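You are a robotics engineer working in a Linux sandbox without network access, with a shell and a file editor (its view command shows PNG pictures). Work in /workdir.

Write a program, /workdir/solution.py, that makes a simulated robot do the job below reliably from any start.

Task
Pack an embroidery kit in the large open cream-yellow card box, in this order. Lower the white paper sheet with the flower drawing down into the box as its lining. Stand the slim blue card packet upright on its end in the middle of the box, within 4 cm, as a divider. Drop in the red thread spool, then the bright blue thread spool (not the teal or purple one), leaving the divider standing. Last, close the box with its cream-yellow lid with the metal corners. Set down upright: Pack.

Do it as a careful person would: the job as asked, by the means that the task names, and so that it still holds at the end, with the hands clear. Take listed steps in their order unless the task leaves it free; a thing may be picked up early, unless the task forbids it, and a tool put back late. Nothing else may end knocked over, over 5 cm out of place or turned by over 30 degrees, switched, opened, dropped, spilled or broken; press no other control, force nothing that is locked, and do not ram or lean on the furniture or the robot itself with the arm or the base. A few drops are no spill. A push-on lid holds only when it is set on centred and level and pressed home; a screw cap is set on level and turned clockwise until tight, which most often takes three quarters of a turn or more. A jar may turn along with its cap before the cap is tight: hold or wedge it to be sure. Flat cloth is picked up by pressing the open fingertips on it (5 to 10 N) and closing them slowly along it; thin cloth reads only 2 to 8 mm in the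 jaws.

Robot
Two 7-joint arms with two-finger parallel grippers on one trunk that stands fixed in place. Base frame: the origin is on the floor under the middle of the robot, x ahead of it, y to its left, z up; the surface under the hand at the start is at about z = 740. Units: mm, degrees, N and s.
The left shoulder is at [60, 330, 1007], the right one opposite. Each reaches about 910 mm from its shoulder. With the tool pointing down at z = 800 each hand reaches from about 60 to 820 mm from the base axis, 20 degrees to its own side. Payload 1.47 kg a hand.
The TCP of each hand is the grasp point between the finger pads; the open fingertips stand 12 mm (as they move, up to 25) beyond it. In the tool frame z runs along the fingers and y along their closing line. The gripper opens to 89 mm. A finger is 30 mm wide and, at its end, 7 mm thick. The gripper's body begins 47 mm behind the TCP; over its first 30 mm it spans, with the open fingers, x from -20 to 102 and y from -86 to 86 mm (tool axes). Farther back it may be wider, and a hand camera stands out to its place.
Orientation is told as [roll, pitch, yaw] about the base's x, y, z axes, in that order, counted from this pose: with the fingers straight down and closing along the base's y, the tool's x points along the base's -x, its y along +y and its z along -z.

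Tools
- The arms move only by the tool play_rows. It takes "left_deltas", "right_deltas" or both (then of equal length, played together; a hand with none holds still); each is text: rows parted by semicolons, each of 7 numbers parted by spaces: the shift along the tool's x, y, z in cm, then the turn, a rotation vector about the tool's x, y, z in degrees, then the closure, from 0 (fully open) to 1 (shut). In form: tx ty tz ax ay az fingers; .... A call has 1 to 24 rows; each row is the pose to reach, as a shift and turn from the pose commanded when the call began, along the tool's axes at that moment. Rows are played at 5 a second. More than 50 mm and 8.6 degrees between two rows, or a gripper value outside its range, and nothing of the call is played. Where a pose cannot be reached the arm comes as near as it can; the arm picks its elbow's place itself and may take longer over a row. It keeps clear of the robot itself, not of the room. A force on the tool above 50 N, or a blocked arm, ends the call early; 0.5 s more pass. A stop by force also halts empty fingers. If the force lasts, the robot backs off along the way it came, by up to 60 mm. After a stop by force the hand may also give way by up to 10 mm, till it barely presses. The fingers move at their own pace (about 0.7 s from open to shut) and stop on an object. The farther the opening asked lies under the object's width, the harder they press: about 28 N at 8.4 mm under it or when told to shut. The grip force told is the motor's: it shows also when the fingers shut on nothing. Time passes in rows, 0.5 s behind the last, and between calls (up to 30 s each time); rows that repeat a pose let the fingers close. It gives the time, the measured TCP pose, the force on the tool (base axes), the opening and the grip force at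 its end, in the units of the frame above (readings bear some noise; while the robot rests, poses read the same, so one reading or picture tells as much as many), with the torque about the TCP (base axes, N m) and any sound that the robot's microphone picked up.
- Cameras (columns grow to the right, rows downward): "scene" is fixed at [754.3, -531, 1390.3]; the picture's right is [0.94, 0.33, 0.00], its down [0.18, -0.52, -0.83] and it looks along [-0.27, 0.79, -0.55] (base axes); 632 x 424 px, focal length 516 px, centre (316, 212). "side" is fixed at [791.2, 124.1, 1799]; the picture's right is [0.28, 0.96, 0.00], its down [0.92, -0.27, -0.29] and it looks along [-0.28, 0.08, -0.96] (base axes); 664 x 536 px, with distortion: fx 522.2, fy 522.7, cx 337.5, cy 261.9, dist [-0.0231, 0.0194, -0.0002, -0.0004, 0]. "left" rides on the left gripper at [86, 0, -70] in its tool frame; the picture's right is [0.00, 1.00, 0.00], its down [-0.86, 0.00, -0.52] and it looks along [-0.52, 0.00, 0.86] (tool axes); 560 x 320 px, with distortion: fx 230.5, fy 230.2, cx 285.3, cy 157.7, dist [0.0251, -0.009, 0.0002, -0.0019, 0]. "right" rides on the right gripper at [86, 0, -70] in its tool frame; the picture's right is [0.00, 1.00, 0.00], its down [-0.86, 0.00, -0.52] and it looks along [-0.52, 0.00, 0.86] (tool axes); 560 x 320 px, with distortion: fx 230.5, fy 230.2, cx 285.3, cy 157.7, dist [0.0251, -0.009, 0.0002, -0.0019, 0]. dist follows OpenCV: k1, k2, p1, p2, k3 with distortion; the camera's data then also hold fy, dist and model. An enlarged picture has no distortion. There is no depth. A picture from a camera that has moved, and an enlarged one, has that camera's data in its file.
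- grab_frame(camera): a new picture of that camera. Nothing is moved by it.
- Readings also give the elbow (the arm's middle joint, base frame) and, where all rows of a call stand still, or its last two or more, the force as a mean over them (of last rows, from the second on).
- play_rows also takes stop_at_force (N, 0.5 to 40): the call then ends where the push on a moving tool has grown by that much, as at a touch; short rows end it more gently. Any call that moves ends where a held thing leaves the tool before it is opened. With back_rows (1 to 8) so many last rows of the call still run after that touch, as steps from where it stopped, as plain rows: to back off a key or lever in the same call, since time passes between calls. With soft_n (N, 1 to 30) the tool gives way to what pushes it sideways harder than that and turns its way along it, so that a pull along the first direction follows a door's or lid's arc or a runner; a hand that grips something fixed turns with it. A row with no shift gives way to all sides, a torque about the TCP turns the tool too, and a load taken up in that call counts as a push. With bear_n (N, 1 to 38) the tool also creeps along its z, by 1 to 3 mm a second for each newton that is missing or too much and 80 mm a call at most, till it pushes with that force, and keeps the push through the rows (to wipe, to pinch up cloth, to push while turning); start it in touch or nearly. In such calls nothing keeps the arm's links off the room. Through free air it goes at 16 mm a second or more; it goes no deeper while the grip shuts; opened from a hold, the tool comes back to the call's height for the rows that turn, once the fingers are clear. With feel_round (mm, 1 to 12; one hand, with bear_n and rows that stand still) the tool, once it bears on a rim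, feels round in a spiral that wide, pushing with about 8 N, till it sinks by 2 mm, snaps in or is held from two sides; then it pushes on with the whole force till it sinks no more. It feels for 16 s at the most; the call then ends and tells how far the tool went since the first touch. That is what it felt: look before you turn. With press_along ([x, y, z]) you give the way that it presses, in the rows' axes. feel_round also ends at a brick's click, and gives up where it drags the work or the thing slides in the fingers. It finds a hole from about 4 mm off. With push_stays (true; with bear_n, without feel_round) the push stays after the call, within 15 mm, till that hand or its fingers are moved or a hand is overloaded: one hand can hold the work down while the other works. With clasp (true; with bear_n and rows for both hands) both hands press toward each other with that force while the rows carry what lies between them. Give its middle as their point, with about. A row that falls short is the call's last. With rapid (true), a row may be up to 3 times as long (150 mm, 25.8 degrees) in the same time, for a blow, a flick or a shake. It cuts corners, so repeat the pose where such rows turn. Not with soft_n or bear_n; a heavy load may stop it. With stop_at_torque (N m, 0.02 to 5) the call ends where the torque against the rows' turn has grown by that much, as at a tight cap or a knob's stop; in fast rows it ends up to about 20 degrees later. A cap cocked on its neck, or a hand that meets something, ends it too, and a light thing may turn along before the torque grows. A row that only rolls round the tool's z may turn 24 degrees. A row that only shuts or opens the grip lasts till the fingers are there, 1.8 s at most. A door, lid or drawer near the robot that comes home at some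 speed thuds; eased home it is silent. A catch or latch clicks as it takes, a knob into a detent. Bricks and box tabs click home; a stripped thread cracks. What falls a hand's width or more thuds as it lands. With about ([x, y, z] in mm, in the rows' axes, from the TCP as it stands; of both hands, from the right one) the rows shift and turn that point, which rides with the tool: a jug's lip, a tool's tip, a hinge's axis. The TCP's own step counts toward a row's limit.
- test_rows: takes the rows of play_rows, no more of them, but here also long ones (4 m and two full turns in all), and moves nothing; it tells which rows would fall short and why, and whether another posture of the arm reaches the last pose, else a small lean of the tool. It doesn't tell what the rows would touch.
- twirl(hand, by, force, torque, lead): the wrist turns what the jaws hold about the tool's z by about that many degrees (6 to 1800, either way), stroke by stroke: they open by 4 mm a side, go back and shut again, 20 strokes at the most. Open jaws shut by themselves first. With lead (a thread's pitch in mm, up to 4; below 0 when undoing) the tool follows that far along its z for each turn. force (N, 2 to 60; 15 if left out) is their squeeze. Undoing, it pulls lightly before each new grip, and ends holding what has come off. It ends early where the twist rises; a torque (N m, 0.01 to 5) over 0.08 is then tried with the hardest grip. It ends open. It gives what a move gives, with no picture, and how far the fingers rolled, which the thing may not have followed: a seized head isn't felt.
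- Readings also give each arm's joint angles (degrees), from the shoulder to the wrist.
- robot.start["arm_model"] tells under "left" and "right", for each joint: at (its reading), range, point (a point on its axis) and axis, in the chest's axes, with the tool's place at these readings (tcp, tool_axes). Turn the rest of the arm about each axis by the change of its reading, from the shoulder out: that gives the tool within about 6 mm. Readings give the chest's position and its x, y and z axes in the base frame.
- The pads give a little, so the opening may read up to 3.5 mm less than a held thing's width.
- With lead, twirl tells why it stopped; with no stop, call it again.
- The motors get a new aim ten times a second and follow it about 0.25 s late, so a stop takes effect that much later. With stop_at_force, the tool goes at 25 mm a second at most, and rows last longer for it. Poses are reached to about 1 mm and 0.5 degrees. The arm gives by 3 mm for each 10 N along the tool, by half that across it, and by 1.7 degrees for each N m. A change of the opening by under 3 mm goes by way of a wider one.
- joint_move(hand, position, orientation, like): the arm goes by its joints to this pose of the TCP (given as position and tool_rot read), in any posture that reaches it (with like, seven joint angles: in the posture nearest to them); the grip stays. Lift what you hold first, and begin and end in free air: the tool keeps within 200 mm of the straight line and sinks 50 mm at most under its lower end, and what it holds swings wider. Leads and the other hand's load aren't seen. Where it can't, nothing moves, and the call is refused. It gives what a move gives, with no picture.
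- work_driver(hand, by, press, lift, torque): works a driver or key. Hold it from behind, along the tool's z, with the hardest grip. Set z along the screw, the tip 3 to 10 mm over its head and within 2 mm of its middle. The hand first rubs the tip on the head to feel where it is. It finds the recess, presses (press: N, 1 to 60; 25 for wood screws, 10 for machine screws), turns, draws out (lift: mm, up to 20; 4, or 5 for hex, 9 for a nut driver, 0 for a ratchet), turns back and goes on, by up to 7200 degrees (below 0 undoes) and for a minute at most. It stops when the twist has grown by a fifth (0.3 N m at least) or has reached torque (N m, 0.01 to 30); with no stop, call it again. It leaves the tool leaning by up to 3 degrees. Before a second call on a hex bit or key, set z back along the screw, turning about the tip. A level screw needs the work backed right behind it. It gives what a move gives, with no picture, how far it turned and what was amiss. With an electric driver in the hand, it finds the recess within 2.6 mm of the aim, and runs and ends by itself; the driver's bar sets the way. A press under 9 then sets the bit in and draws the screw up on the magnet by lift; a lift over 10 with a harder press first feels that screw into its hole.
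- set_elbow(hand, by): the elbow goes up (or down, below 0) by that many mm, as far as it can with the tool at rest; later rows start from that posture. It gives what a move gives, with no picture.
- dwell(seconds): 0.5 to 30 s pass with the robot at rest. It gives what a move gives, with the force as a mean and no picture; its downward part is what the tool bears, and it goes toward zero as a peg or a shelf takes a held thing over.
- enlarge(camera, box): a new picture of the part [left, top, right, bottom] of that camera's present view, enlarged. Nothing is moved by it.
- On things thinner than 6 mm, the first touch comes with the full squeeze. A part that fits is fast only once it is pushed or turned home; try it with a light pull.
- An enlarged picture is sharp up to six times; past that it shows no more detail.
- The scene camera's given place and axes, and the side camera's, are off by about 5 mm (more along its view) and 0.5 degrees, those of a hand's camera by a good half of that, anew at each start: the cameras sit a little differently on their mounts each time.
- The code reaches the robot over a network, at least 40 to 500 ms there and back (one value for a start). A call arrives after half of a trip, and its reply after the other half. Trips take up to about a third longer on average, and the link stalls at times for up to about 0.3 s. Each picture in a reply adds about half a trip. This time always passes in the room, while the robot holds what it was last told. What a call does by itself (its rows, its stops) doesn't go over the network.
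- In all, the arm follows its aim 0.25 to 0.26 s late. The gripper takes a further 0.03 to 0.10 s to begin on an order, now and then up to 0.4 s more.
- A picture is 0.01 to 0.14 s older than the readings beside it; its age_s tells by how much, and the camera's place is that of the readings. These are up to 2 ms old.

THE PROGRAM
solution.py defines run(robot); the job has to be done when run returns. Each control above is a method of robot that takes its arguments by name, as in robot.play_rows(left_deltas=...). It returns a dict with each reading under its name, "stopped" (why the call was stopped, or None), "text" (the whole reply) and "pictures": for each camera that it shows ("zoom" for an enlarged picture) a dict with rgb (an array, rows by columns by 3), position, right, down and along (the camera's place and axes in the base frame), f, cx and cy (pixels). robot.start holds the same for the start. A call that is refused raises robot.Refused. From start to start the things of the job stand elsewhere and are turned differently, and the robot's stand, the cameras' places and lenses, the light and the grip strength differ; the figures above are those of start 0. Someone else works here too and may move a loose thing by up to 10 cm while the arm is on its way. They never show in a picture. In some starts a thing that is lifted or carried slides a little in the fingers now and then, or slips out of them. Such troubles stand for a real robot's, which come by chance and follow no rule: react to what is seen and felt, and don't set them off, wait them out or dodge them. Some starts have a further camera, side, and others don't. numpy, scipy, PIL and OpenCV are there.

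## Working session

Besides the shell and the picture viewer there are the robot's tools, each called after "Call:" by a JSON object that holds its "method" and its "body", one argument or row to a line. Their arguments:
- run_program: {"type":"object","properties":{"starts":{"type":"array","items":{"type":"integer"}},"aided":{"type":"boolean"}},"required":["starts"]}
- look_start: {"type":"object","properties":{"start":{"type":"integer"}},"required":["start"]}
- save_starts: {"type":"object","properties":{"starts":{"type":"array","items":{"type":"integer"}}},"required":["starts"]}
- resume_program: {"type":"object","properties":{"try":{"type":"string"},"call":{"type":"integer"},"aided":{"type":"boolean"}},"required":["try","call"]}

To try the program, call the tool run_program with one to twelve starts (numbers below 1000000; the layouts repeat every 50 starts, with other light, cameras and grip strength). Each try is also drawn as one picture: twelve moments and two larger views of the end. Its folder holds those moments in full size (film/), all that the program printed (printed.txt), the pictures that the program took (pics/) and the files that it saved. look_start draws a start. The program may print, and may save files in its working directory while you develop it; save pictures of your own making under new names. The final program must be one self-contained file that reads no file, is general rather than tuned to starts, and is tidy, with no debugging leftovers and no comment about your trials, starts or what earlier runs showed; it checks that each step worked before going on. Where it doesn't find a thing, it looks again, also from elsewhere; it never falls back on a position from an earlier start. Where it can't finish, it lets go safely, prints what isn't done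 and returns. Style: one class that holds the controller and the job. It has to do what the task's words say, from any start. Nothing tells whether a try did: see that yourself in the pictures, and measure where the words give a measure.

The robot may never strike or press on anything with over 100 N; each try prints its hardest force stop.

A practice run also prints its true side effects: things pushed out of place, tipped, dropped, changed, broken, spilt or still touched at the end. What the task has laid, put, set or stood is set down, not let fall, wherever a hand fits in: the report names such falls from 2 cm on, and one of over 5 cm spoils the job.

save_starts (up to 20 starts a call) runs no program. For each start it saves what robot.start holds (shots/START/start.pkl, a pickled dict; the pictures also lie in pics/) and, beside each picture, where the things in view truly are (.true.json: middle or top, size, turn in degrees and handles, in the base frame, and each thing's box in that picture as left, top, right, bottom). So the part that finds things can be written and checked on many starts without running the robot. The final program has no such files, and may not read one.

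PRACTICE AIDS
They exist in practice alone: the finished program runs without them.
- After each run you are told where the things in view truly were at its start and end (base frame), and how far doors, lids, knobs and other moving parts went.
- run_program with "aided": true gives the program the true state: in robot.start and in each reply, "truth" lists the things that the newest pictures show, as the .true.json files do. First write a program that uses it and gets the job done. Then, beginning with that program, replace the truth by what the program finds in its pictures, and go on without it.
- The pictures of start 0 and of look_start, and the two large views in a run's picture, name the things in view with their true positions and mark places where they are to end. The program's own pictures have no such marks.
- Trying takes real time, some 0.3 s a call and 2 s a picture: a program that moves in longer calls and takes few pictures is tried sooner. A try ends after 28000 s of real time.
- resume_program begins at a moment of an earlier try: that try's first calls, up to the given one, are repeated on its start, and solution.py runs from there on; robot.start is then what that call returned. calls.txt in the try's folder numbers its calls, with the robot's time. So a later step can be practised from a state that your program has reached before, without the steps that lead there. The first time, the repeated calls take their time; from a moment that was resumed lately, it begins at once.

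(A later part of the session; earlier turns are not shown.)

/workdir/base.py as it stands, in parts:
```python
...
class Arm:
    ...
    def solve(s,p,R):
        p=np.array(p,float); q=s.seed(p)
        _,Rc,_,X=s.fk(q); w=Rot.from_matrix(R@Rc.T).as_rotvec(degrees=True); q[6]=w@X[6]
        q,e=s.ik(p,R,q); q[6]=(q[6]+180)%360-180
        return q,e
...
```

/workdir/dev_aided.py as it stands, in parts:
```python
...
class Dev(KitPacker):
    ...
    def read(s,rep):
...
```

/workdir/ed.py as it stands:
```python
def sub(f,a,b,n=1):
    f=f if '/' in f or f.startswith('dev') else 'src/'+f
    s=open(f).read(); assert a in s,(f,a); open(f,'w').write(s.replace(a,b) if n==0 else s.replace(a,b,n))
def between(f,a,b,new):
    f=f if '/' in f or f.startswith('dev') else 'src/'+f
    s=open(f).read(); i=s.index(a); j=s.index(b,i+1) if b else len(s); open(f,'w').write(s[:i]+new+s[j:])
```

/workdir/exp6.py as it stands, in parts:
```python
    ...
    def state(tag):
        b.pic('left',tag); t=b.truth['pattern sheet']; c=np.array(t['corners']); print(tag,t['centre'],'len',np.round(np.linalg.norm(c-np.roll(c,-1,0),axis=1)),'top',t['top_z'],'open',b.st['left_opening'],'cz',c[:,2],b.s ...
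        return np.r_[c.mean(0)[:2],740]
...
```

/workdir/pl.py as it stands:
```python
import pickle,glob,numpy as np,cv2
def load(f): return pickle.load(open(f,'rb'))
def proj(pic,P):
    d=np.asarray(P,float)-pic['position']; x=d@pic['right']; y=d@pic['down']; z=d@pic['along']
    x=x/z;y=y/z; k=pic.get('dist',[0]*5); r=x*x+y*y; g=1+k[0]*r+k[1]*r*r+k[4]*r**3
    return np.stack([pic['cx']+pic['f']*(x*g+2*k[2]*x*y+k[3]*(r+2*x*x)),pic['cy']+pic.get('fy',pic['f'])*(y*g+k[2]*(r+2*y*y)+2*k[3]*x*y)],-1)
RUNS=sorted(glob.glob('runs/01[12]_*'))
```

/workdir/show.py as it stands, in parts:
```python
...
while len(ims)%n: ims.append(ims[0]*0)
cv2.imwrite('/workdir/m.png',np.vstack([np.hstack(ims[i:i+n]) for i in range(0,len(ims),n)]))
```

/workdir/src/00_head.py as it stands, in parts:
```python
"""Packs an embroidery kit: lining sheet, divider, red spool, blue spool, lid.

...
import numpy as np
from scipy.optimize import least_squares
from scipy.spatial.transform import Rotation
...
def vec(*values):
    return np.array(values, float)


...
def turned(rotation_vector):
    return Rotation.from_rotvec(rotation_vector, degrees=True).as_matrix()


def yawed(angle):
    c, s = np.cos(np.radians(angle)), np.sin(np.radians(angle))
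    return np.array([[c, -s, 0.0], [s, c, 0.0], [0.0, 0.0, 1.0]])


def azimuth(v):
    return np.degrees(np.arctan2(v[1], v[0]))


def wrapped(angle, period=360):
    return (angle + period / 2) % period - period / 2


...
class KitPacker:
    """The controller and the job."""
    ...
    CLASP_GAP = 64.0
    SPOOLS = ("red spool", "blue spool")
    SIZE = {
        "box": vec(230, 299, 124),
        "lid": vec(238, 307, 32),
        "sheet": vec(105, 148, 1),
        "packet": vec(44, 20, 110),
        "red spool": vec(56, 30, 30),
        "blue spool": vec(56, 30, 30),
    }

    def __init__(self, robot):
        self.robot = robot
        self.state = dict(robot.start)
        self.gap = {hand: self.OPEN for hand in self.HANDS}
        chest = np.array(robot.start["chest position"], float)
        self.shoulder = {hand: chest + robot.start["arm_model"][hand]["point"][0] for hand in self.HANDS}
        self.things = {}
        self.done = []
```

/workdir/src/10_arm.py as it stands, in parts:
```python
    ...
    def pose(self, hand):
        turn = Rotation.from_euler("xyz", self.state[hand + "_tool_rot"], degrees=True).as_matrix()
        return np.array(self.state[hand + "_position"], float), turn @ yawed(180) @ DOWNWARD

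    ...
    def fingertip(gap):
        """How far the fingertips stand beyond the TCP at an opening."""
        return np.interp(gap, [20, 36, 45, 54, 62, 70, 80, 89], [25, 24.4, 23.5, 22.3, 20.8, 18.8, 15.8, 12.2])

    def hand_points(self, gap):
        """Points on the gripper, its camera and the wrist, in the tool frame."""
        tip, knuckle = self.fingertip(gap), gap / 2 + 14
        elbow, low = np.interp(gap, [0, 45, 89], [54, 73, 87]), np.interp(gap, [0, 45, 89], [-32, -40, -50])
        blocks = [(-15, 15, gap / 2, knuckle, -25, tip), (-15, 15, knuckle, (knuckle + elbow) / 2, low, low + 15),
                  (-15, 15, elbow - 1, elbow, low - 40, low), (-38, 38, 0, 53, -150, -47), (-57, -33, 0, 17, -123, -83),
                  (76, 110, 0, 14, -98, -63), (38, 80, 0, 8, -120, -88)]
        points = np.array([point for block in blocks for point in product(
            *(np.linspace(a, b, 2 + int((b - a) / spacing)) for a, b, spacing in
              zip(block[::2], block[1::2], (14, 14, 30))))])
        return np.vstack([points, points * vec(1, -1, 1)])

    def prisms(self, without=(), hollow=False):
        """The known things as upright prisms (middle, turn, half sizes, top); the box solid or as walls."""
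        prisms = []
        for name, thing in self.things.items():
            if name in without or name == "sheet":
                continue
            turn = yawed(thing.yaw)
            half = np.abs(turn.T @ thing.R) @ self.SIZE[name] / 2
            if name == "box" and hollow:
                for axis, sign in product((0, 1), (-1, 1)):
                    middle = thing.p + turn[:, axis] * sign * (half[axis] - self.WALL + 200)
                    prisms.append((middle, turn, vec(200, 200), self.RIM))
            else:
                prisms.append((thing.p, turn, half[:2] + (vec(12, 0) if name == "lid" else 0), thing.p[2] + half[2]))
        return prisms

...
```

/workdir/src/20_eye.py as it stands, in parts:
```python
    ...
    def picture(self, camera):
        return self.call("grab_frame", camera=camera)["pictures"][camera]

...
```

```bash
cd /workdir && cp -r src src_v1 && cat > src/15_vision.py <<'E'

    # ------------------------------------------------------------------ pictures

    def view(self, camera, picture):
        """A picture freed of distortion and colour cast, with its camera and the pixels that the hand leaves free."""
        lens = np.array([[picture["f"], 0, picture["cx"]], [0, picture.get("fy", picture["f"]), picture["cy"]], [0, 0, 1]])
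        rgb = np.asarray(picture["rgb"], np.float32)
        image = cv2.undistort(np.dstack([rgb, np.ones_like(rgb[..., 0])]), lens, vec(*picture.get("dist", [0] * 5)))
        low, high = rgb.min(axis=2), rgb.max(axis=2)
        neutral = rgb[(low > 130) & (high < 250) & (low > 0.83 * high)]
        if len(neutral) > self.white[camera][0]:
            self.white[camera] = (len(neutral), np.median(neutral / neutral.mean(axis=1, keepdims=True), axis=0))
        view = Record(camera=camera, lens=lens, origin=vec(*picture["position"]), layers={},
                      axes=np.column_stack([picture["right"], picture["down"], picture["along"]]),
                      rgb=image[..., :3], free=(image[..., 3] > 0.99).astype(np.uint8))
        p, R = self.pose(camera)
        points = self.hand_points(self.state[camera + "_opening"])
        points = np.vstack([points[points[:, 2] > -45], self.load[camera]])
        cover = cv2.convexHull(np.clip(self.project(view, p + points @ R.T), -3000, 3000).astype(np.int32))
        cv2.fillConvexPoly(view.free, cover, 0)
        cv2.polylines(view.free, [cover], True, 0, int(lens[0, 0] / 14))
        return view

    def camera_pose(self, view):
        """The camera's place and axes, corrected by what is known about its mount."""
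        mount = self.mount[view.camera]
        return view.origin + view.axes @ mount[:3], view.axes @ turned(mount[3:])

    def project(self, view, points):
        origin, axes = self.camera_pose(view)
        local = (points - origin) @ axes
        return local[..., :2] / np.maximum(local[..., 2:], 1.0) * view.lens.diagonal()[:2] + view.lens[:2, 2]

    def unproject(self, view, pixel, height):
        origin, axes = self.camera_pose(view)
        ray = axes @ np.linalg.solve(view.lens, vec(*pixel, 1))
        return origin + ray * (height - origin[2]) / min(ray[2], -0.05)

    @staticmethod
    def sample(layer, pixels):
        return map_coordinates(layer, [pixels[..., 1], pixels[..., 0]], output=float, order=1)

    def layer(self, view, name, blur=0.0):
        """Where the picture has a thing's colour (for the sheet, its ink), from 0 to 1."""
        if (name, blur) in view.layers:
            return view.layers[name, blur]
        if blur:
            free = view.free.astype(np.float32)
            layer = (cv2.GaussianBlur(self.layer(view, name), (0, 0), blur)
                     / np.maximum(cv2.GaussianBlur(free, (0, 0), blur), 0.05))
        else:
            balanced = view.rgb / self.white[view.camera][1].astype(np.float32)
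            hue, saturation, value = cv2.split(cv2.cvtColor(cv2.GaussianBlur(balanced, (0, 0), 0.6), cv2.COLOR_RGB2HSV))
            if name == "sheet":
                grey = cv2.GaussianBlur(balanced.mean(axis=2), (0, 0), 0.7)
                paper = cv2.morphologyEx(grey, cv2.MORPH_CLOSE, np.ones((7, 7), np.uint8))
                blank = cv2.erode(((paper > 110) & (saturation < 0.2)).astype(np.uint8), np.ones((5, 5), np.uint8))
                layer = np.clip((paper - grey - 5) / 8, 0, 1) * blank
            else:
                middle, spread, palest, deepest, darkest = self.COLOUR[name]
                layer = ((np.abs(wrapped(hue - middle)) < spread) & (saturation > palest) & (saturation < deepest)
                         & (value > darkest))
            layer = (layer * view.free).astype(np.float32)
        view.layers[name, blur] = layer
        return layer

    # ------------------------------------------------------------------ things in pictures

    def corners(self, name):
        """The corners of a thing's coloured part, in its own frame."""
        if name in self.SPOOLS:
            return np.array([(x, 13.5 * np.cos(a), 13.5 * np.sin(a)) for x in (-24, 24) for a in np.arange(16) * np.pi / 8])
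        return np.array(list(product((-0.5, 0.5), repeat=3))) * self.SIZE[name]

    def rests(self, name):
        """The ways in which a thing can rest: the height of its middle and its rotation."""
        if name == "lid":
            return [(self.TABLE + height, np.eye(3)) for height in (95, 111, 16)]
        turns = {"box": [(0, 0, 0)], "packet": [(0, 0, 0), (90, 0, 0), (0, 90, 0)]}.get(name, [(0, 0, 0), (0, 90, 0)])
        return [(self.TABLE + np.abs(turned(turn)[2]) @ self.SIZE[name] / 2, turned(turn)) for turn in turns]

    def outline(self, view, name, thing):
        """The visible points of a thing's outline in its own frame, and what part of the whole outline they are."""
        corners = self.corners(name)
        rays = thing.p + corners @ thing.R.T - view.origin
        flat = rays[:, :2] / np.minimum(rays[:, 2:], -1.0)
        ring = corners[cv2.convexHull(flat.astype(np.float32), returnPoints=False).ravel()]
        ring = np.vstack([ring, ring[:1]])
        way = np.append(0, np.cumsum(np.linalg.norm(np.diff(ring, axis=0), axis=1)))
        steps = np.linspace(0, way[-1], 120, endpoint=False)
        points = np.column_stack([np.interp(steps, way, column) for column in ring.T])
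        pixels = self.project(view, thing.p + points @ thing.R.T)
        visible = (self.sample(view.free, pixels) > 0.99) & np.all((pixels > 3) & (pixels < vec(*view.free.shape[::-1]) - 4), axis=1)
        return points[visible], visible.mean()

    def misses(self, name, thing, outlines, blur):
        """How far the outlines are from the edge of the thing's colour: 0 on it, up to 1 in size away from it."""
        return np.concatenate([2 * self.sample(self.layer(view, name, blur), self.project(view, thing.p + points @ thing.R.T)) - 1
                               for view, points in outlines])

    @staticmethod
    def shifted(thing, change):
        """A thing moved by x, y and yaw, and further by z and two tilts if they are given."""
        x, y, yaw, z, *tilt = np.pad(change, (0, 6 - len(change)))
        return Record(p=thing.p + vec(x, y, z), R=turned([*tilt, 0]) @ yawed(yaw) @ thing.R, yaw=thing.yaw + yaw)

    def fit(self, name, thing, views, blurs, freedom=3):
        """Moves a thing till its outline lies on the edges in the views; rates the match and how much of it shows."""
        for blur in blurs:
            outlines = [(view, self.outline(view, name, thing)[0]) for view in views]
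            thing = self.shifted(thing, least_squares(
                lambda change: np.append(self.misses(name, self.shifted(thing, change), outlines, blur), change / 50),
                np.zeros(freedom), x_scale=4.0, max_nfev=12, ftol=1e-3).x)
        points, shown = zip(*(self.outline(view, name, thing) for view in views))
        misses = self.misses(name, thing, list(zip(views, points)), 2.0)
        thing.match, thing.shown = np.sum(1 - np.abs(misses)) / max(len(misses), 1), max(shown)
        return thing

    def pattern(self, name, x, y):
        """How a flat-topped thing looks from above in its layer."""
        if name == "sheet":
            blossom = np.interp(np.hypot(x - 9.5, y - 15), [5, 8, 24, 32], [0, 1, 0.8, 0])
            leaf = np.hypot((x + y * 0.84 + 34) / 7, (y - x * 0.84 + 19) / 21) < 1
            return blossom + 0.7 * leaf + ((np.abs(x + 40) < 4) & (np.abs(y - 44) < 22))
        return (np.abs(x) < self.SIZE[name][0] / 2) & (np.abs(y) < self.SIZE[name][1] / 2)

    def scan(self, name, views, height, cell, step, count):
        """The places where a flat-topped thing's pattern matches best in the views, seen as from straight above."""
        reach = np.hypot(*self.SIZE[name][:2]) / 2 + 15
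        grid = np.stack(np.mgrid[170 - reach:900 + reach:cell, -450 - reach:760 + reach:cell, height:height + 1], axis=-1)[:, :, 0]
        seen = sum(self.sample(view.free, self.project(view, grid)) for view in views)
        colour = sum(self.sample(self.layer(view, name, 1.5), self.project(view, grid)) for view in views) / np.maximum(seen, 1e-3)
        plan = (colour if name == "sheet" else (colour - 0.5) * (seen > 0.5)).astype(np.float32)
        span = int(reach / cell)
        u, v = np.mgrid[-span:span + 1, -span:span + 1] * cell
        yaws = np.arange(0, 360 if name == "sheet" else 180, step)
        scores = []
        for yaw in yaws:
            x, y = np.tensordot(yawed(-yaw)[:2, :2], [u, v], 1)
            frame = (np.abs(x) < self.SIZE[name][0] / 2 + 2 * cell) & (np.abs(y) < self.SIZE[name][1] / 2 + 2 * cell)
            kernel = self.pattern(name, x, y).astype(np.float32)
            kernel = kernel / kernel.sum() - (frame & (kernel == 0)) / np.sum(frame & (kernel == 0))
            scores.append(cv2.filter2D(plan, -1, kernel, borderType=cv2.BORDER_CONSTANT))
        best, turn = np.max(scores, axis=0), yaws[np.argmax(scores, axis=0)]
        found = []
        for _ in range(count):
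            at = np.unravel_index(best.argmax(), best.shape)
            found.append(Record(p=grid[at].copy(), R=yawed(turn[at]), yaw=float(turn[at]), match=best[at], shown=1.0))
            best[np.linalg.norm(grid - grid[at], axis=2) < reach / 2] = -1
        return found

    def plain_top(self, name, thing, views):
        """Tells a lid's even top from the shaded inside of the open box."""
        points = np.array(list(product(np.linspace(-0.45, 0.45, 19), np.linspace(-0.45, 0.45, 19), [0.5]))) * self.SIZE[name]
        spreads = []
        for view in views:
            pixels = self.project(view, thing.p + points @ thing.R.T)
            cream = pixels[self.sample(self.layer(view, name), pixels) > 0.99]
            if len(cream) > 100:
                blue = self.sample(view.rgb[..., 2], cream)
                spreads.append(np.percentile(blue, 10) / np.percentile(blue, 90))
        return np.median(spreads) if spreads else -1

    def candidates(self, name, views):
        """Poses of a thing that could explain the views, each fitted to them."""
        if name == "sheet":
            return self.scan(name, views, self.TABLE + 1, 2.5, 4, 1)
        if name in ("box", "lid"):
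            return [self.fit(name, Record(p=vec(*top.p[:2], height), R=top.R, yaw=top.yaw), views, (6, 3, 1.5))
                    for top in self.scan(name, views, self.RIM - 6, 8.0, 6, 2) for height, _ in self.rests(name)]
        found = []
        for view in views:
            count, _, stats, middles = cv2.connectedComponentsWithStats(
                cv2.morphologyEx(self.layer(view, name), cv2.MORPH_CLOSE, np.ones((3, 3))).astype(np.uint8))
            for blob, (height, R) in product(range(1, count), self.rests(name)):
                p = self.unproject(view, middles[blob], height)
                depth = (p - view.origin) @ view.axes[:, 2]
                area = stats[blob, 4] * (depth / view.lens[0, 0]) ** 2
                if 150 < p[0] < 900 and abs(p[1]) < 780 and 350 < area < 12 * self.SIZE[name][0] * self.SIZE[name][2]:
                    tries = [self.fit(name, Record(p=p, R=yawed(yaw) @ R, yaw=yaw), [view], (3,)) for yaw in (0, 45, 90, 135)]
                    found.append(self.fit(name, max(tries, key=lambda thing: thing.match), [view], (2, 1.2)))
        return found
E
python3 - <<'E'
from ed import *
sub('00_head.py','from scipy.optimize','from scipy.ndimage import map_coordinates\nfrom scipy.optimize')
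sub('00_head.py','''        "blue spool": vec(56, 30, 30),
    }
''','''        "blue spool": vec(56, 30, 30),
    }
    # Hue, its tolerance, the least and the most saturation, and the least brightness.
    COLOUR = {
        "box": (47, 17, 0.19, 0.68, 70),
        "lid": (47, 17, 0.19, 0.68, 70),
        "packet": (201, 11, 0.25, 1.1, 25),
        "red spool": (2, 12, 0.45, 1.1, 35),
        "blue spool": (223, 10, 0.4, 1.1, 25),
    }
''')
sub('00_head.py','''        self.things = {}
''','''        self.white = {hand: (0, np.ones(3)) for hand in self.HANDS}
        self.mount = {hand: np.zeros(6) for hand in self.HANDS}
        self.load = {hand: np.zeros((0, 3)) for hand in self.HANDS}
        self.things = {}
''')
E
cat > ph.py <<'E'
import glob,pickle,time,sys,numpy as np,cv2
exec(''.join(open(f).read() for f in sorted(glob.glob('/workdir/src/*.py'))),globals())
from pl import load
np.set_printoptions(precision=1,suppress=True,linewidth=200)
ST=load('/workdir/shots/0/start.pkl')
def new(): return KitPacker(Record(start=ST))
def getview(k,f):
    d=load(f); k.state.update(d['state']); v=k.view(d['cam'],d['pic']); v.truth={n:Record(**t) for n,t in d['truth'].items()}; v.tag=f.split('_start')[-1][:-4]; v.state=d['state']; return v
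def files(r,pat): return sorted(glob.glob(r+'/v*_'+pat+'*.pkl'))
RUNS=sorted(glob.glob('runs/01[12]_*'))
def err(t,T,per=180): return np.r_[t.p-T.p,wrapped(t.yaw-T.yaw,per)]
def draw(k,v,things=(),size=(480,274),masks=('box','packet','red spool','blue spool','sheet')):
    im=(v.rgb*(0.5+0.5*v.free[...,None]))[:,:,::-1].astype(np.uint8).copy()
    for n,c in zip(('box','packet','red spool','blue spool','sheet'),((0,200,0),(255,255,0),(255,0,255),(0,255,255),(0,0,255))):
        if n in masks:
            m=k.layer(v,n)>0.5; im[m]=(im[m]*0.4+np.array(c)*0.6).astype(np.uint8)
    for n,t in things:
        for u in k.project(v,t.p+k.outline(v,n,t)[0]@t.R.T): cv2.circle(im,tuple(np.round(u).astype(int)),1,(0,0,255),-1)
    im=cv2.resize(im,size,interpolation=cv2.INTER_AREA); cv2.putText(im,v.tag,(3,12),0,0.4,(0,0,255),1); return im
def mont(ims,n):
    while len(ims)%n: ims.append(ims[0]*0)
    cv2.imwrite('/workdir/m.png',np.vstack([np.hstack(ims[i:i+n]) for i in range(0,len(ims),n)]))
E
cat > p1.py <<'E'
from ph import *
ims=[]
for r in ['runs/011_start20','runs/012_start14','runs/012_start23','runs/012_start18']:
    k=new(); vs=[getview(k,f) for f in files(r,'survey')+files(r,'packet')[:1]]
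    ims+=[draw(k,v) for v in vs]
mont(ims,4)
E
python3 p1.py
```

```text
(no output)
```

View /workdir/m.png

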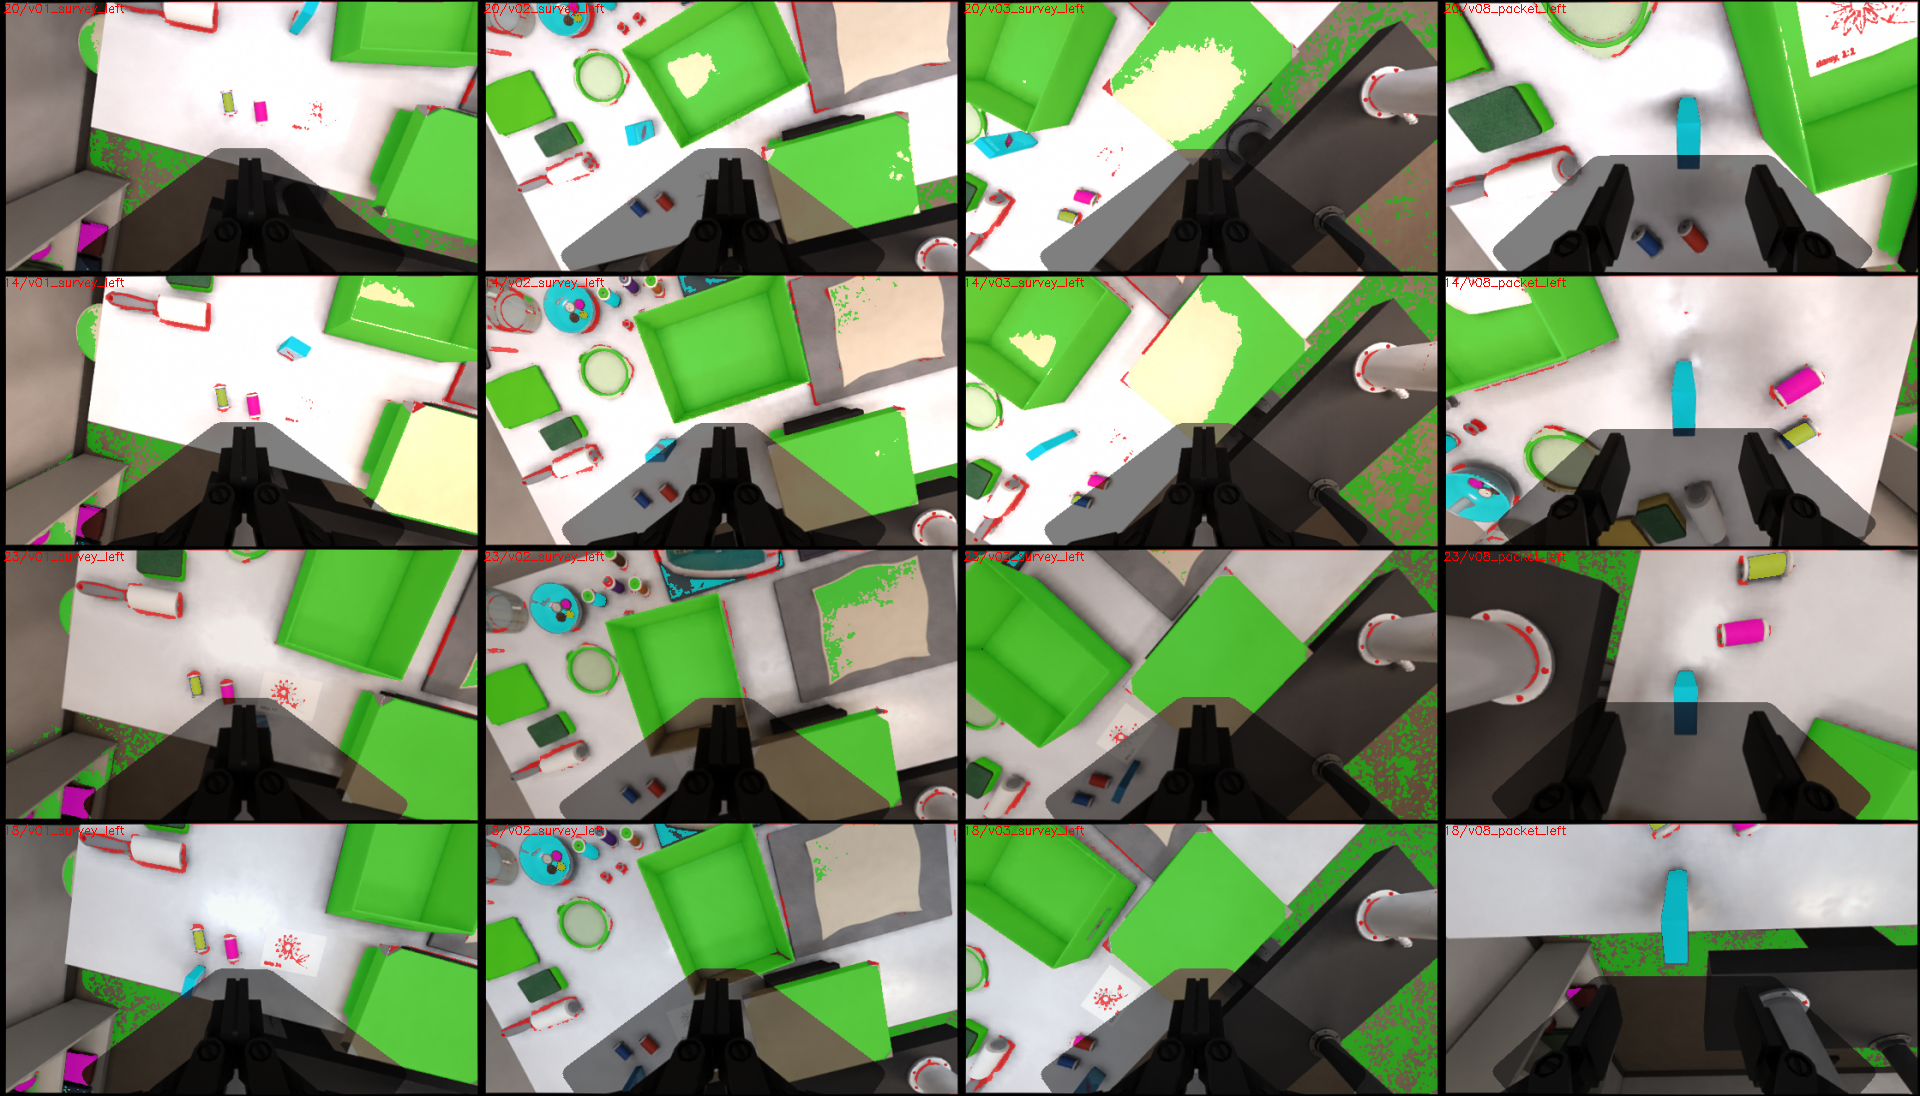

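```bash
cd /workdir && python3 - <<'E'
from ed import *
between('00_head.py','    # Hue, its tolerance','    def __init__','''    # Hue, its tolerance, and the least saturation.
    COLOUR = {"packet": (201, 11, 0.25), "red spool": (2, 12, 0.45), "blue spool": (223, 10, 0.4)}

''')
between('10_arm.py','    def hand_points','    def prisms','''    def hand_blocks(self, gap):
        """The gripper, its camera and the wrist as blocks of points in the tool frame, the fingers first."""
        tip, knuckle = self.fingertip(gap), gap / 2 + 14
        elbow, low = np.interp(gap, [0, 45, 89], [54, 73, 87]), np.interp(gap, [0, 45, 89], [-32, -40, -50])
        blocks = [(-15, 15, gap / 2, knuckle, -25, tip), (-15, 15, knuckle, (knuckle + elbow) / 2, low, low + 15),
                  (-15, 15, elbow - 1, elbow, low - 40, low), (-38, 38, 0, 53, -150, -47), (-57, -33, 0, 17, -123, -83),
                  (76, 110, 0, 14, -98, -63), (38, 80, 0, 8, -120, -88)]
        return [vec(1, side, 1) * list(product(*(np.linspace(a, b, 2 + int((b - a) / spacing))
                                                 for a, b, spacing in zip(block[::2], block[1::2], (14, 14, 30)))))
                for block in blocks for side in (1, -1)]

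    def hand_points(self, gap):
        return np.vstack(self.hand_blocks(gap))

''')
between('15_vision.py','        points = self.hand_points(self.state','        return view','''        blocks = self.hand_blocks(self.state[camera + "_opening"])
        for points in blocks[:2] + [np.vstack(blocks[side:6:2][:2]) for side in (0, 1)][:0] + [np.vstack(blocks[2 + side:6:2]) for side in (0, 1)] + self.load[camera]:
            cover = cv2.convexHull(np.clip(self.project(view, p + points @ R.T), -3000, 3000).astype(np.int32))
            cv2.fillConvexPoly(view.free, cover, 0)
            cv2.polylines(view.free, [cover], True, 0, int(lens[0, 0] / 12))
''')
sub('15_vision.py','blocks[:2] + [np.vstack(blocks[side:6:2][:2]) for side in (0, 1)][:0] + [np.vstack(blocks[2 + side:6:2]) for side in (0, 1)] + self.load[camera]','blocks[:2] + [np.vstack(blocks[2:6])] + self.load[camera]')
sub('00_head.py','self.load = {hand: np.zeros((0, 3)) for hand in self.HANDS}','self.load = {hand: [] for hand in self.HANDS}')
between('15_vision.py','    def layer(','    # ------------------------------------------------------------------ things in','''    def colour(self, view, name):
        """Where a picture has a thing's colour (for the sheet, its ink), from 0 to 1."""
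        rgb = cv2.GaussianBlur(view.rgb, (0, 0), 0.6)
        rgb = np.where(rgb.max(axis=2, keepdims=True) > 252, rgb, rgb / self.white[view.camera][1]).astype(np.float32)
        hue, saturation, value = cv2.split(cv2.cvtColor(rgb, cv2.COLOR_RGB2HSV))
        if name in self.COLOUR:
            middle, spread, palest = self.COLOUR[name]
            return (np.abs(wrapped(hue - middle)) < spread) & (saturation > palest) & (value > 25)
        if name == "sheet":
            grey, patch = rgb.mean(axis=2), np.ones((7, 7), np.uint8)
            paper = cv2.morphologyEx(grey, cv2.MORPH_CLOSE, patch)
            blank = (paper > 100) & (saturation < 0.2) & (cv2.morphologyEx(paper, cv2.MORPH_GRADIENT, patch) < 25)
            return np.clip((paper - grey - 4) / 8, 0, 1) * cv2.erode(blank.astype(np.uint8), patch)
        red, green, blue = cv2.split(rgb)
        return (green - blue - 0.7 * (red - green) > 0.09 * green) & (red > green - 4) & (saturation < 0.68) & (value > 70)

    def layer(self, view, name, blur=0.0):
        """A thing's colour in the free part of a picture, blurred."""
        if (name, blur) not in view.layers:
            free = view.free.astype(np.float32)
            view.layers[name, blur] = (self.colour(view, name) * free).astype(np.float32) if not blur else (
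                cv2.GaussianBlur(self.layer(view, name), (0, 0), blur) / np.maximum(cv2.GaussianBlur(free, (0, 0), blur), 0.05))
        return view.layers[name, blur]

''')
E
cat > p2.py <<'E'
from ph import *
for r in RUNS:
    k=new(); vs=[getview(k,f) for f in files(r,'survey')]; T=vs[0].truth
    print(r[14:])
    for n in ('box','lid','sheet','packet','red spool','blue spool'):
        t0=time.time(); c=k.candidates(n,vs); c.sort(key=lambda t:-t.match*min(t.shown/0.8,1) )
        print('  ',n[:6].ljust(6),'%.1fs'%(time.time()-t0),' | '.join('%s m%.2f s%.2f%s'%(err(t,T[n]) if np.linalg.norm(err(t,T[n])[:2])<40 else 'X%s'%t.p.astype(int),t.match,t.shown,' e%.2f'%k.plain_top(n,t,vs) if n in('box','lid') else '') for t in c[:3]))
E
python3 p1.py; python3 p2.py > p2.txt; head -49 p2.txt
```

```text
0
   box    0.3s [ 5.9 -0.6  0.   0.4] m0.65 s0.91 e0.51 | X[431  -2 802] m0.27 s0.80 e0.94
   lid    0.4s [ 3.9 -1.4  0.  -0.1] m0.53 s0.80 e0.94 | X[746 221 835] m0.43 s0.92 e0.53 | [10.  12.8 16.  -0.5] m0.30 s0.80 e0.94
   sheet  2.2s X[ 804 -173  741] m26.99 s1.00
   packet 0.7s [ 0.4 -8.2  0.  -6.3] m0.76 s1.00 | [  3.5  -2.4   0.  -16.6] m0.75 s1.00 | [ 6.4  3.9  0.  14.2] m0.65 s1.00
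   red sp 0.5s [ 13.3   3.   13.  -67.9] m0.80 s1.00 | [ 1.7 -6.6  0.   9.6] m0.84 s0.58 | [11.6 -3.3  0.  11.2] m0.59 s1.00
   blue s 0.8s [  1.5  -8.8  13.  -84.1] m0.56 s1.00 | [ -3.8  -5.3   0.  -15. ] m0.61 s0.53 | [12.8  3.1  0.  30.2] m0.39 s1.00
20
   box    0.4s [ 1.5 -6.7  0.   0.4] m0.70 s0.81 e0.50 | X[425 -54 802] m0.31 s0.77 e0.91
   lid    0.5s [-2.2 -6.5  0.  -0.4] m0.58 s0.78 e0.91 | X[751 146 835] m0.50 s0.81 e0.50 | X[743 139 851] m0.35 s0.80 e0.49
   sheet  2.2s X[ 791 -403  741] m30.00 s1.00
   packet 1.0s [ 2.3 -5.7  0.   5.1] m0.79 s1.00 | [-1.3 -6.2  0.  15.7] m0.78 s1.00 | [ 6.2 -8.4  0.  -6.1] m0.89 s0.69
   red sp 0.5s [ 11.6   0.   13.  -56.9] m0.77 s1.00 | [ 3.4 -5.5  0.   8.6] m0.66 s1.00 | [-2.9 -9.7  0.   6.6] m0.78 s0.68
   blue s 0.6s [ -0.2 -12.1  13.   68.6] m0.46 s1.00 | [ 9.7 -1.1  0.  21.4] m0.43 s1.00 | [-0.4 -6.7  0.  -0.3] m0.39 s1.00
38
   box    0.3s [2.3 2.1 0.  0.2] m0.60 s0.89 e0.48 | X[428 -48 802] m0.35 s0.78 e0.93
   lid    0.4s [-0.4  0.8  0.  -0.7] m0.54 s0.78 e0.94 | X[743 172 835] m0.51 s0.90 e0.53 | [ 2.2 12.2 16.   0.7] m0.37 s0.72 e0.93
   sheet  2.0s X[ 786 -393  741] m27.38 s1.00
   packet 0.8s [ 3.2  2.8  0.  -5.3] m0.79 s1.00 | [  0.1  -1.2   0.  -10.6] m0.69 s1.00 | X[613 286 750] m0.51 s1.00
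   red sp 0.5s [  6.5   7.2  13.  -11.3] m0.80 s1.00 | [-6.3  0.8  0.   6.4] m0.80 s0.68 | [0.4 1.4 0.  9.5] m0.60 s1.00
   blue s 0.7s [ 7.4  0.2 13.  33.9] m0.46 s1.00 | [13.9 11.2  0.  23. ] m0.43 s1.00 | [-6.   2.3  0.  -1.7] m0.37 s1.00
9
   box    0.4s [ 2.3  0.6  0.  -0.4] m0.63 s0.80 e0.54 | X[381 -94 802] m0.29 s0.73 e0.91
   lid    0.7s X[680 152 835] m0.54 s0.80 e0.54 | [1.1 6.1 0.  0.2] m0.59 s0.72 e0.91 | [ 7.3 22.2 16.  -0.5] m0.41 s0.71 e0.91
   sheet  3.0s X[ 829 -150  741] m29.18 s1.00
   packet 1.1s [-0.2  3.9  0.  13.2] m0.72 s1.00 | X[895  85 762] m0.87 s0.45 | X[907  86 750] m0.85 s0.40
   red sp 0.5s [-4.1  0.9  0.   7.4] m0.79 s0.74 | [  6.1   7.1  13.  -47.5] m0.65 s1.00 | [ 0.1 -6.   0.   9.4] m0.59 s1.00
   blue s 0.6s [ 6.5  5.5 13.   5.5] m0.59 s1.00 | [-3.6 -5.   0.  -0.1] m0.71 s0.52 | [-4.9 -0.3  0.   9. ] m0.39 s1.00
1
   box    0.4s [ 1.7 -1.   0.   0.3] m0.74 s0.80 e0.54 | X[427 -49 802] m0.37 s0.75 e0.94
   lid    0.7s [-1.5 -1.   0.  -0.4] m0.61 s0.76 e0.94 | X[730 132 835] m0.49 s0.79 e0.54 | X[724 126 851] m0.44 s0.78 e0.52
   sheet  3.0s X[ 819 -228  741] m27.35 s1.00
   packet 0.7s X[445 576 762] m0.81 s0.63 | [-0.5  1.6  0.  -6.6] m0.59 s1.00 | [ -1.    0.7   0.  -10.6] m0.87 s0.49
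   red sp 0.8s [ 7.8  5.5 13.  75.8] m0.78 s1.00 | [-1.  -0.3  0.   8.6] m0.68 s1.00 | [-1.8 -3.3  0.   9.7] m0.60 s1.00
   blue s 0.7s [-4.8 -5.8 13.  -8.8] m0.49 s1.00 | [10.9  5.5  0.  19. ] m0.44 s1.00 | [-4.5 -2.2  0.   4.5] m0.40 s1.00
10
   box    0.4s [ 2.3  1.3  0.  -0.1] m0.64 s0.80 e0.54 | X[429 -51 802] m0.39 s0.77 e0.89
   lid    0.7s [0.8 2.3 0.  0.2] m0.54 s0.77 e0.89 | X[773 191 835] m0.43 s0.80 e0.55 | X[775 183 851] m0.35 s0.75 e0.56
   sheet  3.0s X[ 809 -245  741] m25.22 s1.00
   packet 1.2s [ 4.4  1.   0.  -1.6] m0.85 s0.96 | [1.3 2.6 0.  6.8] m0.76 s1.00 | X[628 531 762] m0.75 s0.99
   red sp 0.8s [-1.3  1.5  0.   8.4] m0.68 s1.00 | [ -8.3   0.2  13.  -67.1] m0.65 s1.00 | [-1.6 -0.9  0.   8.4] m0.77 s0.65
   blue s 0.9s [ -4.3  -5.9  13.  -68.4] m0.46 s1.00 | [14.7  7.7  0.  22.8] m0.44 s1.00 | [-5.2  0.4  0.  -0.4] m0.40 s1.00
14
   box    0.4s [ 5.5 -0.9  0.  -0. ] m0.73 s0.89 e0.55 | X[383 -48 802] m0.33 s0.73 e0.93
   lid    0.7s [3.8 0.1 0.  0.2] m0.59 s0.73 e0.93 | X[730 138 835] m0.44 s0.89 e0.55 | [10.8 16.5 16.  -0.5] m0.31 s0.73 e0.92
   sheet  2.7s X[ 844 -138  741] m29.40 s1.00
   packet 1.4s [ 16.5  28.  -33.   -6.6] m0.79 s1.00 | [ 2.9 -4.6  0.  -6.4] m0.77 s1.00 | [ 2.5 -0.9  0.  11.1] m0.75 s1.00
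   red sp 0.4s [11.1  5.1 13.  66.5] m0.80 s1.00 | [-0.   0.2  0.   8.5] m0.66 s1.00 | [ 0.5 -6.3  0.   9.7] m0.63 s0.99
   blue s 0.6s [13.9  0.6 13.  -1. ] m0.54 s1.00 | [-1.7 -0.8  0.   8.7] m0.41 s1.00 | [ -3.   -1.6   0.  -23.2] m0.64 s0.47
```

View /workdir/m.png

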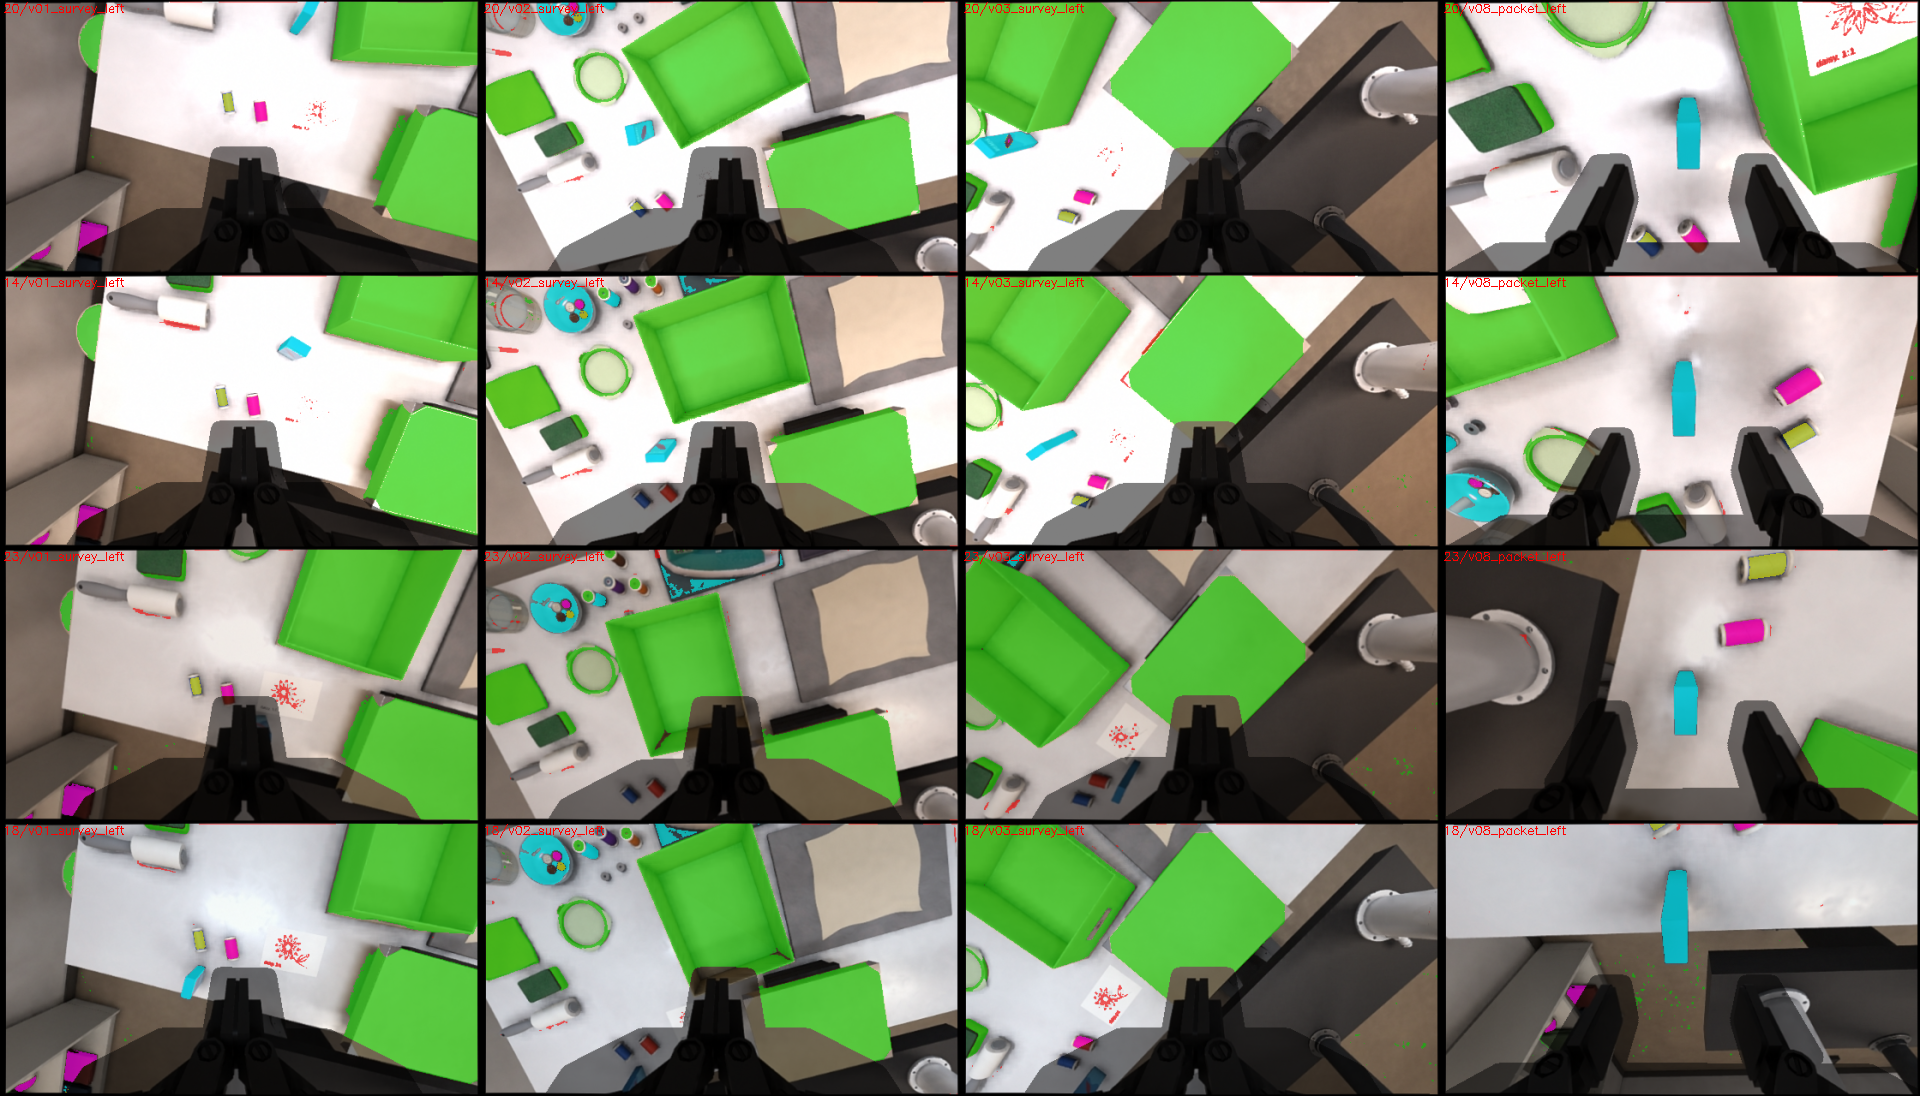

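```bash
cd /workdir && python3 - <<'E'
from ed import *
sub('00_head.py','{"packet": (201, 11, 0.25), "red spool": (2, 12, 0.45), "blue spool": (223, 10, 0.4)}','{"packet": (201, 11, 0.25), "red spool": (4, 10, 0.36), "blue spool": (223, 11, 0.25)}')
between('15_vision.py','    def corners(','    def rests','''    def rim(self, name, thing, eye):
        """The corners of the outline of a thing's coloured part as seen from above, in its own frame."""
        if name in self.SPOOLS:
            angles = np.radians(azimuth(((eye - thing.p) @ thing.R)[1:]) + np.linspace(-86, 86, 9))
            arc = np.column_stack([0 * angles, np.cos(angles), np.sin(angles)]) * self.THREAD[1]
            return np.vstack([arc + vec(self.THREAD[0], 0, 0), arc[::-1] - vec(self.THREAD[0], 0, 0)])
        corners = np.array(list(product((-0.5, 0.5), repeat=3))) * self.SIZE[name]
        rays = thing.p + corners @ thing.R.T - eye
        flat = rays[:, :2] / np.minimum(rays[:, 2:], -1.0)
        return corners[cv2.convexHull(flat.astype(np.float32), returnPoints=False).ravel()]

''')
between('15_vision.py','        corners = self.corners(name)','        ring = np.vstack','''        ring = self.rim(name, thing, view.origin)
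''')
sub('00_head.py','    # Hue, its','    THREAD = (23.0, 13.5)\n    # Hue, its')
between('15_vision.py','        seen = sum(self.sample(view.free','        plan = ','''        pixels = [self.project(view, grid) for view in views]
        free = [self.sample(view.free, at) for view, at in zip(views, pixels)]
        seen = sum(free)
        colour = sum(self.sample(self.layer(view, name, 1.5), at) * part
                     for view, at, part in zip(views, pixels, free)) / np.maximum(seen, 1e-3)
''')
E
cat > p3.py <<'E'
from ph import *
out={}
for r in RUNS:
  for cam in ('left','right'):
    k=new(); vs=[getview(k,f) for t in ('survey','box_','box-for','lid-hover','sheet','packet') for f in files(r,t) if f.endswith(cam+'.pkl')]
    if len(vs)<3: continue
    items=[(v,n,v.truth[n]) for v in vs for n in ('box','lid') if not v.tag.split('_')[1] in('box',)]
    for blur in (5,3,1.5):
        O=[(v,n,t,k.outline(v,n,t)[0]) for v,n,t in items]
        def f(q):
            k.mount[cam]=q
            return np.concatenate([k.misses(n,t,[(v,p)],blur) for v,n,t,p in O]+[q/[6,6,6,.6,.6,.6]])
        q=least_squares(f,k.mount[cam],x_scale=[3,3,3,.3,.3,.3]).x; k.mount[cam]=q
    m=np.concatenate([k.misses(n,t,[(v,p)],2.0) for v,n,t,p in O])
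    out[r,cam]=q
    print(r[14:],cam,len(vs),q[:3],np.round(q[3:],2).tolist(),'match %.2f'%np.mean(1-abs(m)),'bias %.2f'%np.median(m[abs(m)<0.8]))
pickle.dump(out,open('mounts.pkl','wb'))
print(np.std(list(out.values()),0).round(2).tolist(),np.mean(list(out.values()),0).round(2).tolist())
E
python3 p3.py
```

```text
0 left 16 [ 0.2  2.7 -1.9] [-0.26, -0.06, 0.1] match 0.58 bias -0.19
0 right 3 [ 2.2 -0.1 -4.3] [0.09, 0.16, 0.13] match 0.73 bias -0.10
20 left 14 [-2.5 -0.   0.9] [-0.3, -0.42, -0.18] match 0.60 bias -0.15
20 right 3 [1.4 1.2 1.2] [-0.4, -0.3, 0.47] match 0.65 bias -0.08
38 left 14 [3.5 1.9 2.7] [0.36, -0.13, -0.21] match 0.56 bias -0.21
38 right 3 [ 1.5 -0.5 -2.7] [-0.32, -0.36, 0.26] match 0.71 bias -0.10
9 left 14 [ 1.6  1.3 -4.4] [-0.06, -0.02, -0.14] match 0.65 bias -0.17
9 right 3 [ 1.9 -1.1  2.2] [-0.08, -0.28, -0.16] match 0.72 bias -0.07
1 left 14 [1.5 0.5 0.4] [0.06, -0.23, -0.17] match 0.65 bias -0.09
1 right 3 [ 2.6 -0.7 -3.9] [0.07, -0.22, -0.28] match 0.72 bias -0.09
10 left 14 [ 0.7 -0.4 -1.4] [-0.17, 0.17, -0.26] match 0.60 bias -0.20
10 right 3 [ 2.1 -3.  -4.2] [-0.12, -0.5, 0.09] match 0.72 bias -0.06
14 left 14 [ 0.8  2.4 -1.9] [-0.27, 0.03, 0.01] match 0.65 bias -0.12
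14 right 3 [ 0.1 -2.  -0.1] [-0.21, -0.08, 0.38] match 0.68 bias -0.11
18 left 14 [ 4.7 -0.8  0.7] [-0.4, 0.02, 0.1] match 0.62 bias -0.16
18 right 3 [1.2 2.3 3.3] [0.08, 0.11, 0.12] match 0.61 bias -0.16
2 left 14 [ 1.5 -0.1  2. ] [-0.1, 0.26, -0.14] match 0.63 bias -0.05
2 right 3 [ 3.5  0.5 -0.2] [-0.13, -0.22, 0.05] match 0.69 bias -0.14
23 left 14 [-1.2  0.3  5.7] [-0.15, 0.24, 0.2] match 0.54 bias -0.10
23 right 3 [ 1.8  1.7 -0.3] [-0.44, -0.57, -0.28] match 0.71 bias -0.11
3 left 14 [ 1.9  1.1 -5.7] [0.0, -0.17, -0.17] match 0.57 bias -0.15
3 right 3 [0.3 0.4 2.4] [0.25, -0.22, -0.01] match 0.74 bias -0.08
30 left 6 [-2.6  1.8 -7.8] [0.11, -0.07, -0.36] match 0.59 bias -0.11
33 left 14 [-0.6 -0.7 -3.8] [-0.52, 0.23, 0.09] match 0.53 bias -0.12
33 right 3 [ 6.  -0.9  2.1] [-0.25, -0.46, -0.05] match 0.67 bias -0.06
39 left 14 [2.6 2.1 3.7] [0.14, -0.1, -0.39] match 0.54 bias -0.15
39 right 3 [1.3 3.9 0.8] [0.21, -0.4, 0.03] match 0.68 bias -0.12
5 left 14 [4.2 0.4 4.6] [-0.62, -0.15, -0.23] match 0.57 bias -0.10
5 right 3 [-0.8  0.7 -0. ] [-0.42, -0.17, 0.27] match 0.72 bias -0.04
7 left 23 [ 0.5  1.2 -7. ] [-0.04, 0.32, 0.01] match 0.62 bias -0.16
7 right 3 [ 3.1 -0.3  2.3] [-0.15, 0.17, -0.01] match 0.70 bias -0.13
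[1.88, 1.43, 3.36, 0.23, 0.24, 0.21] [1.46, 0.51, -0.48, -0.13, -0.11, -0.02]
```

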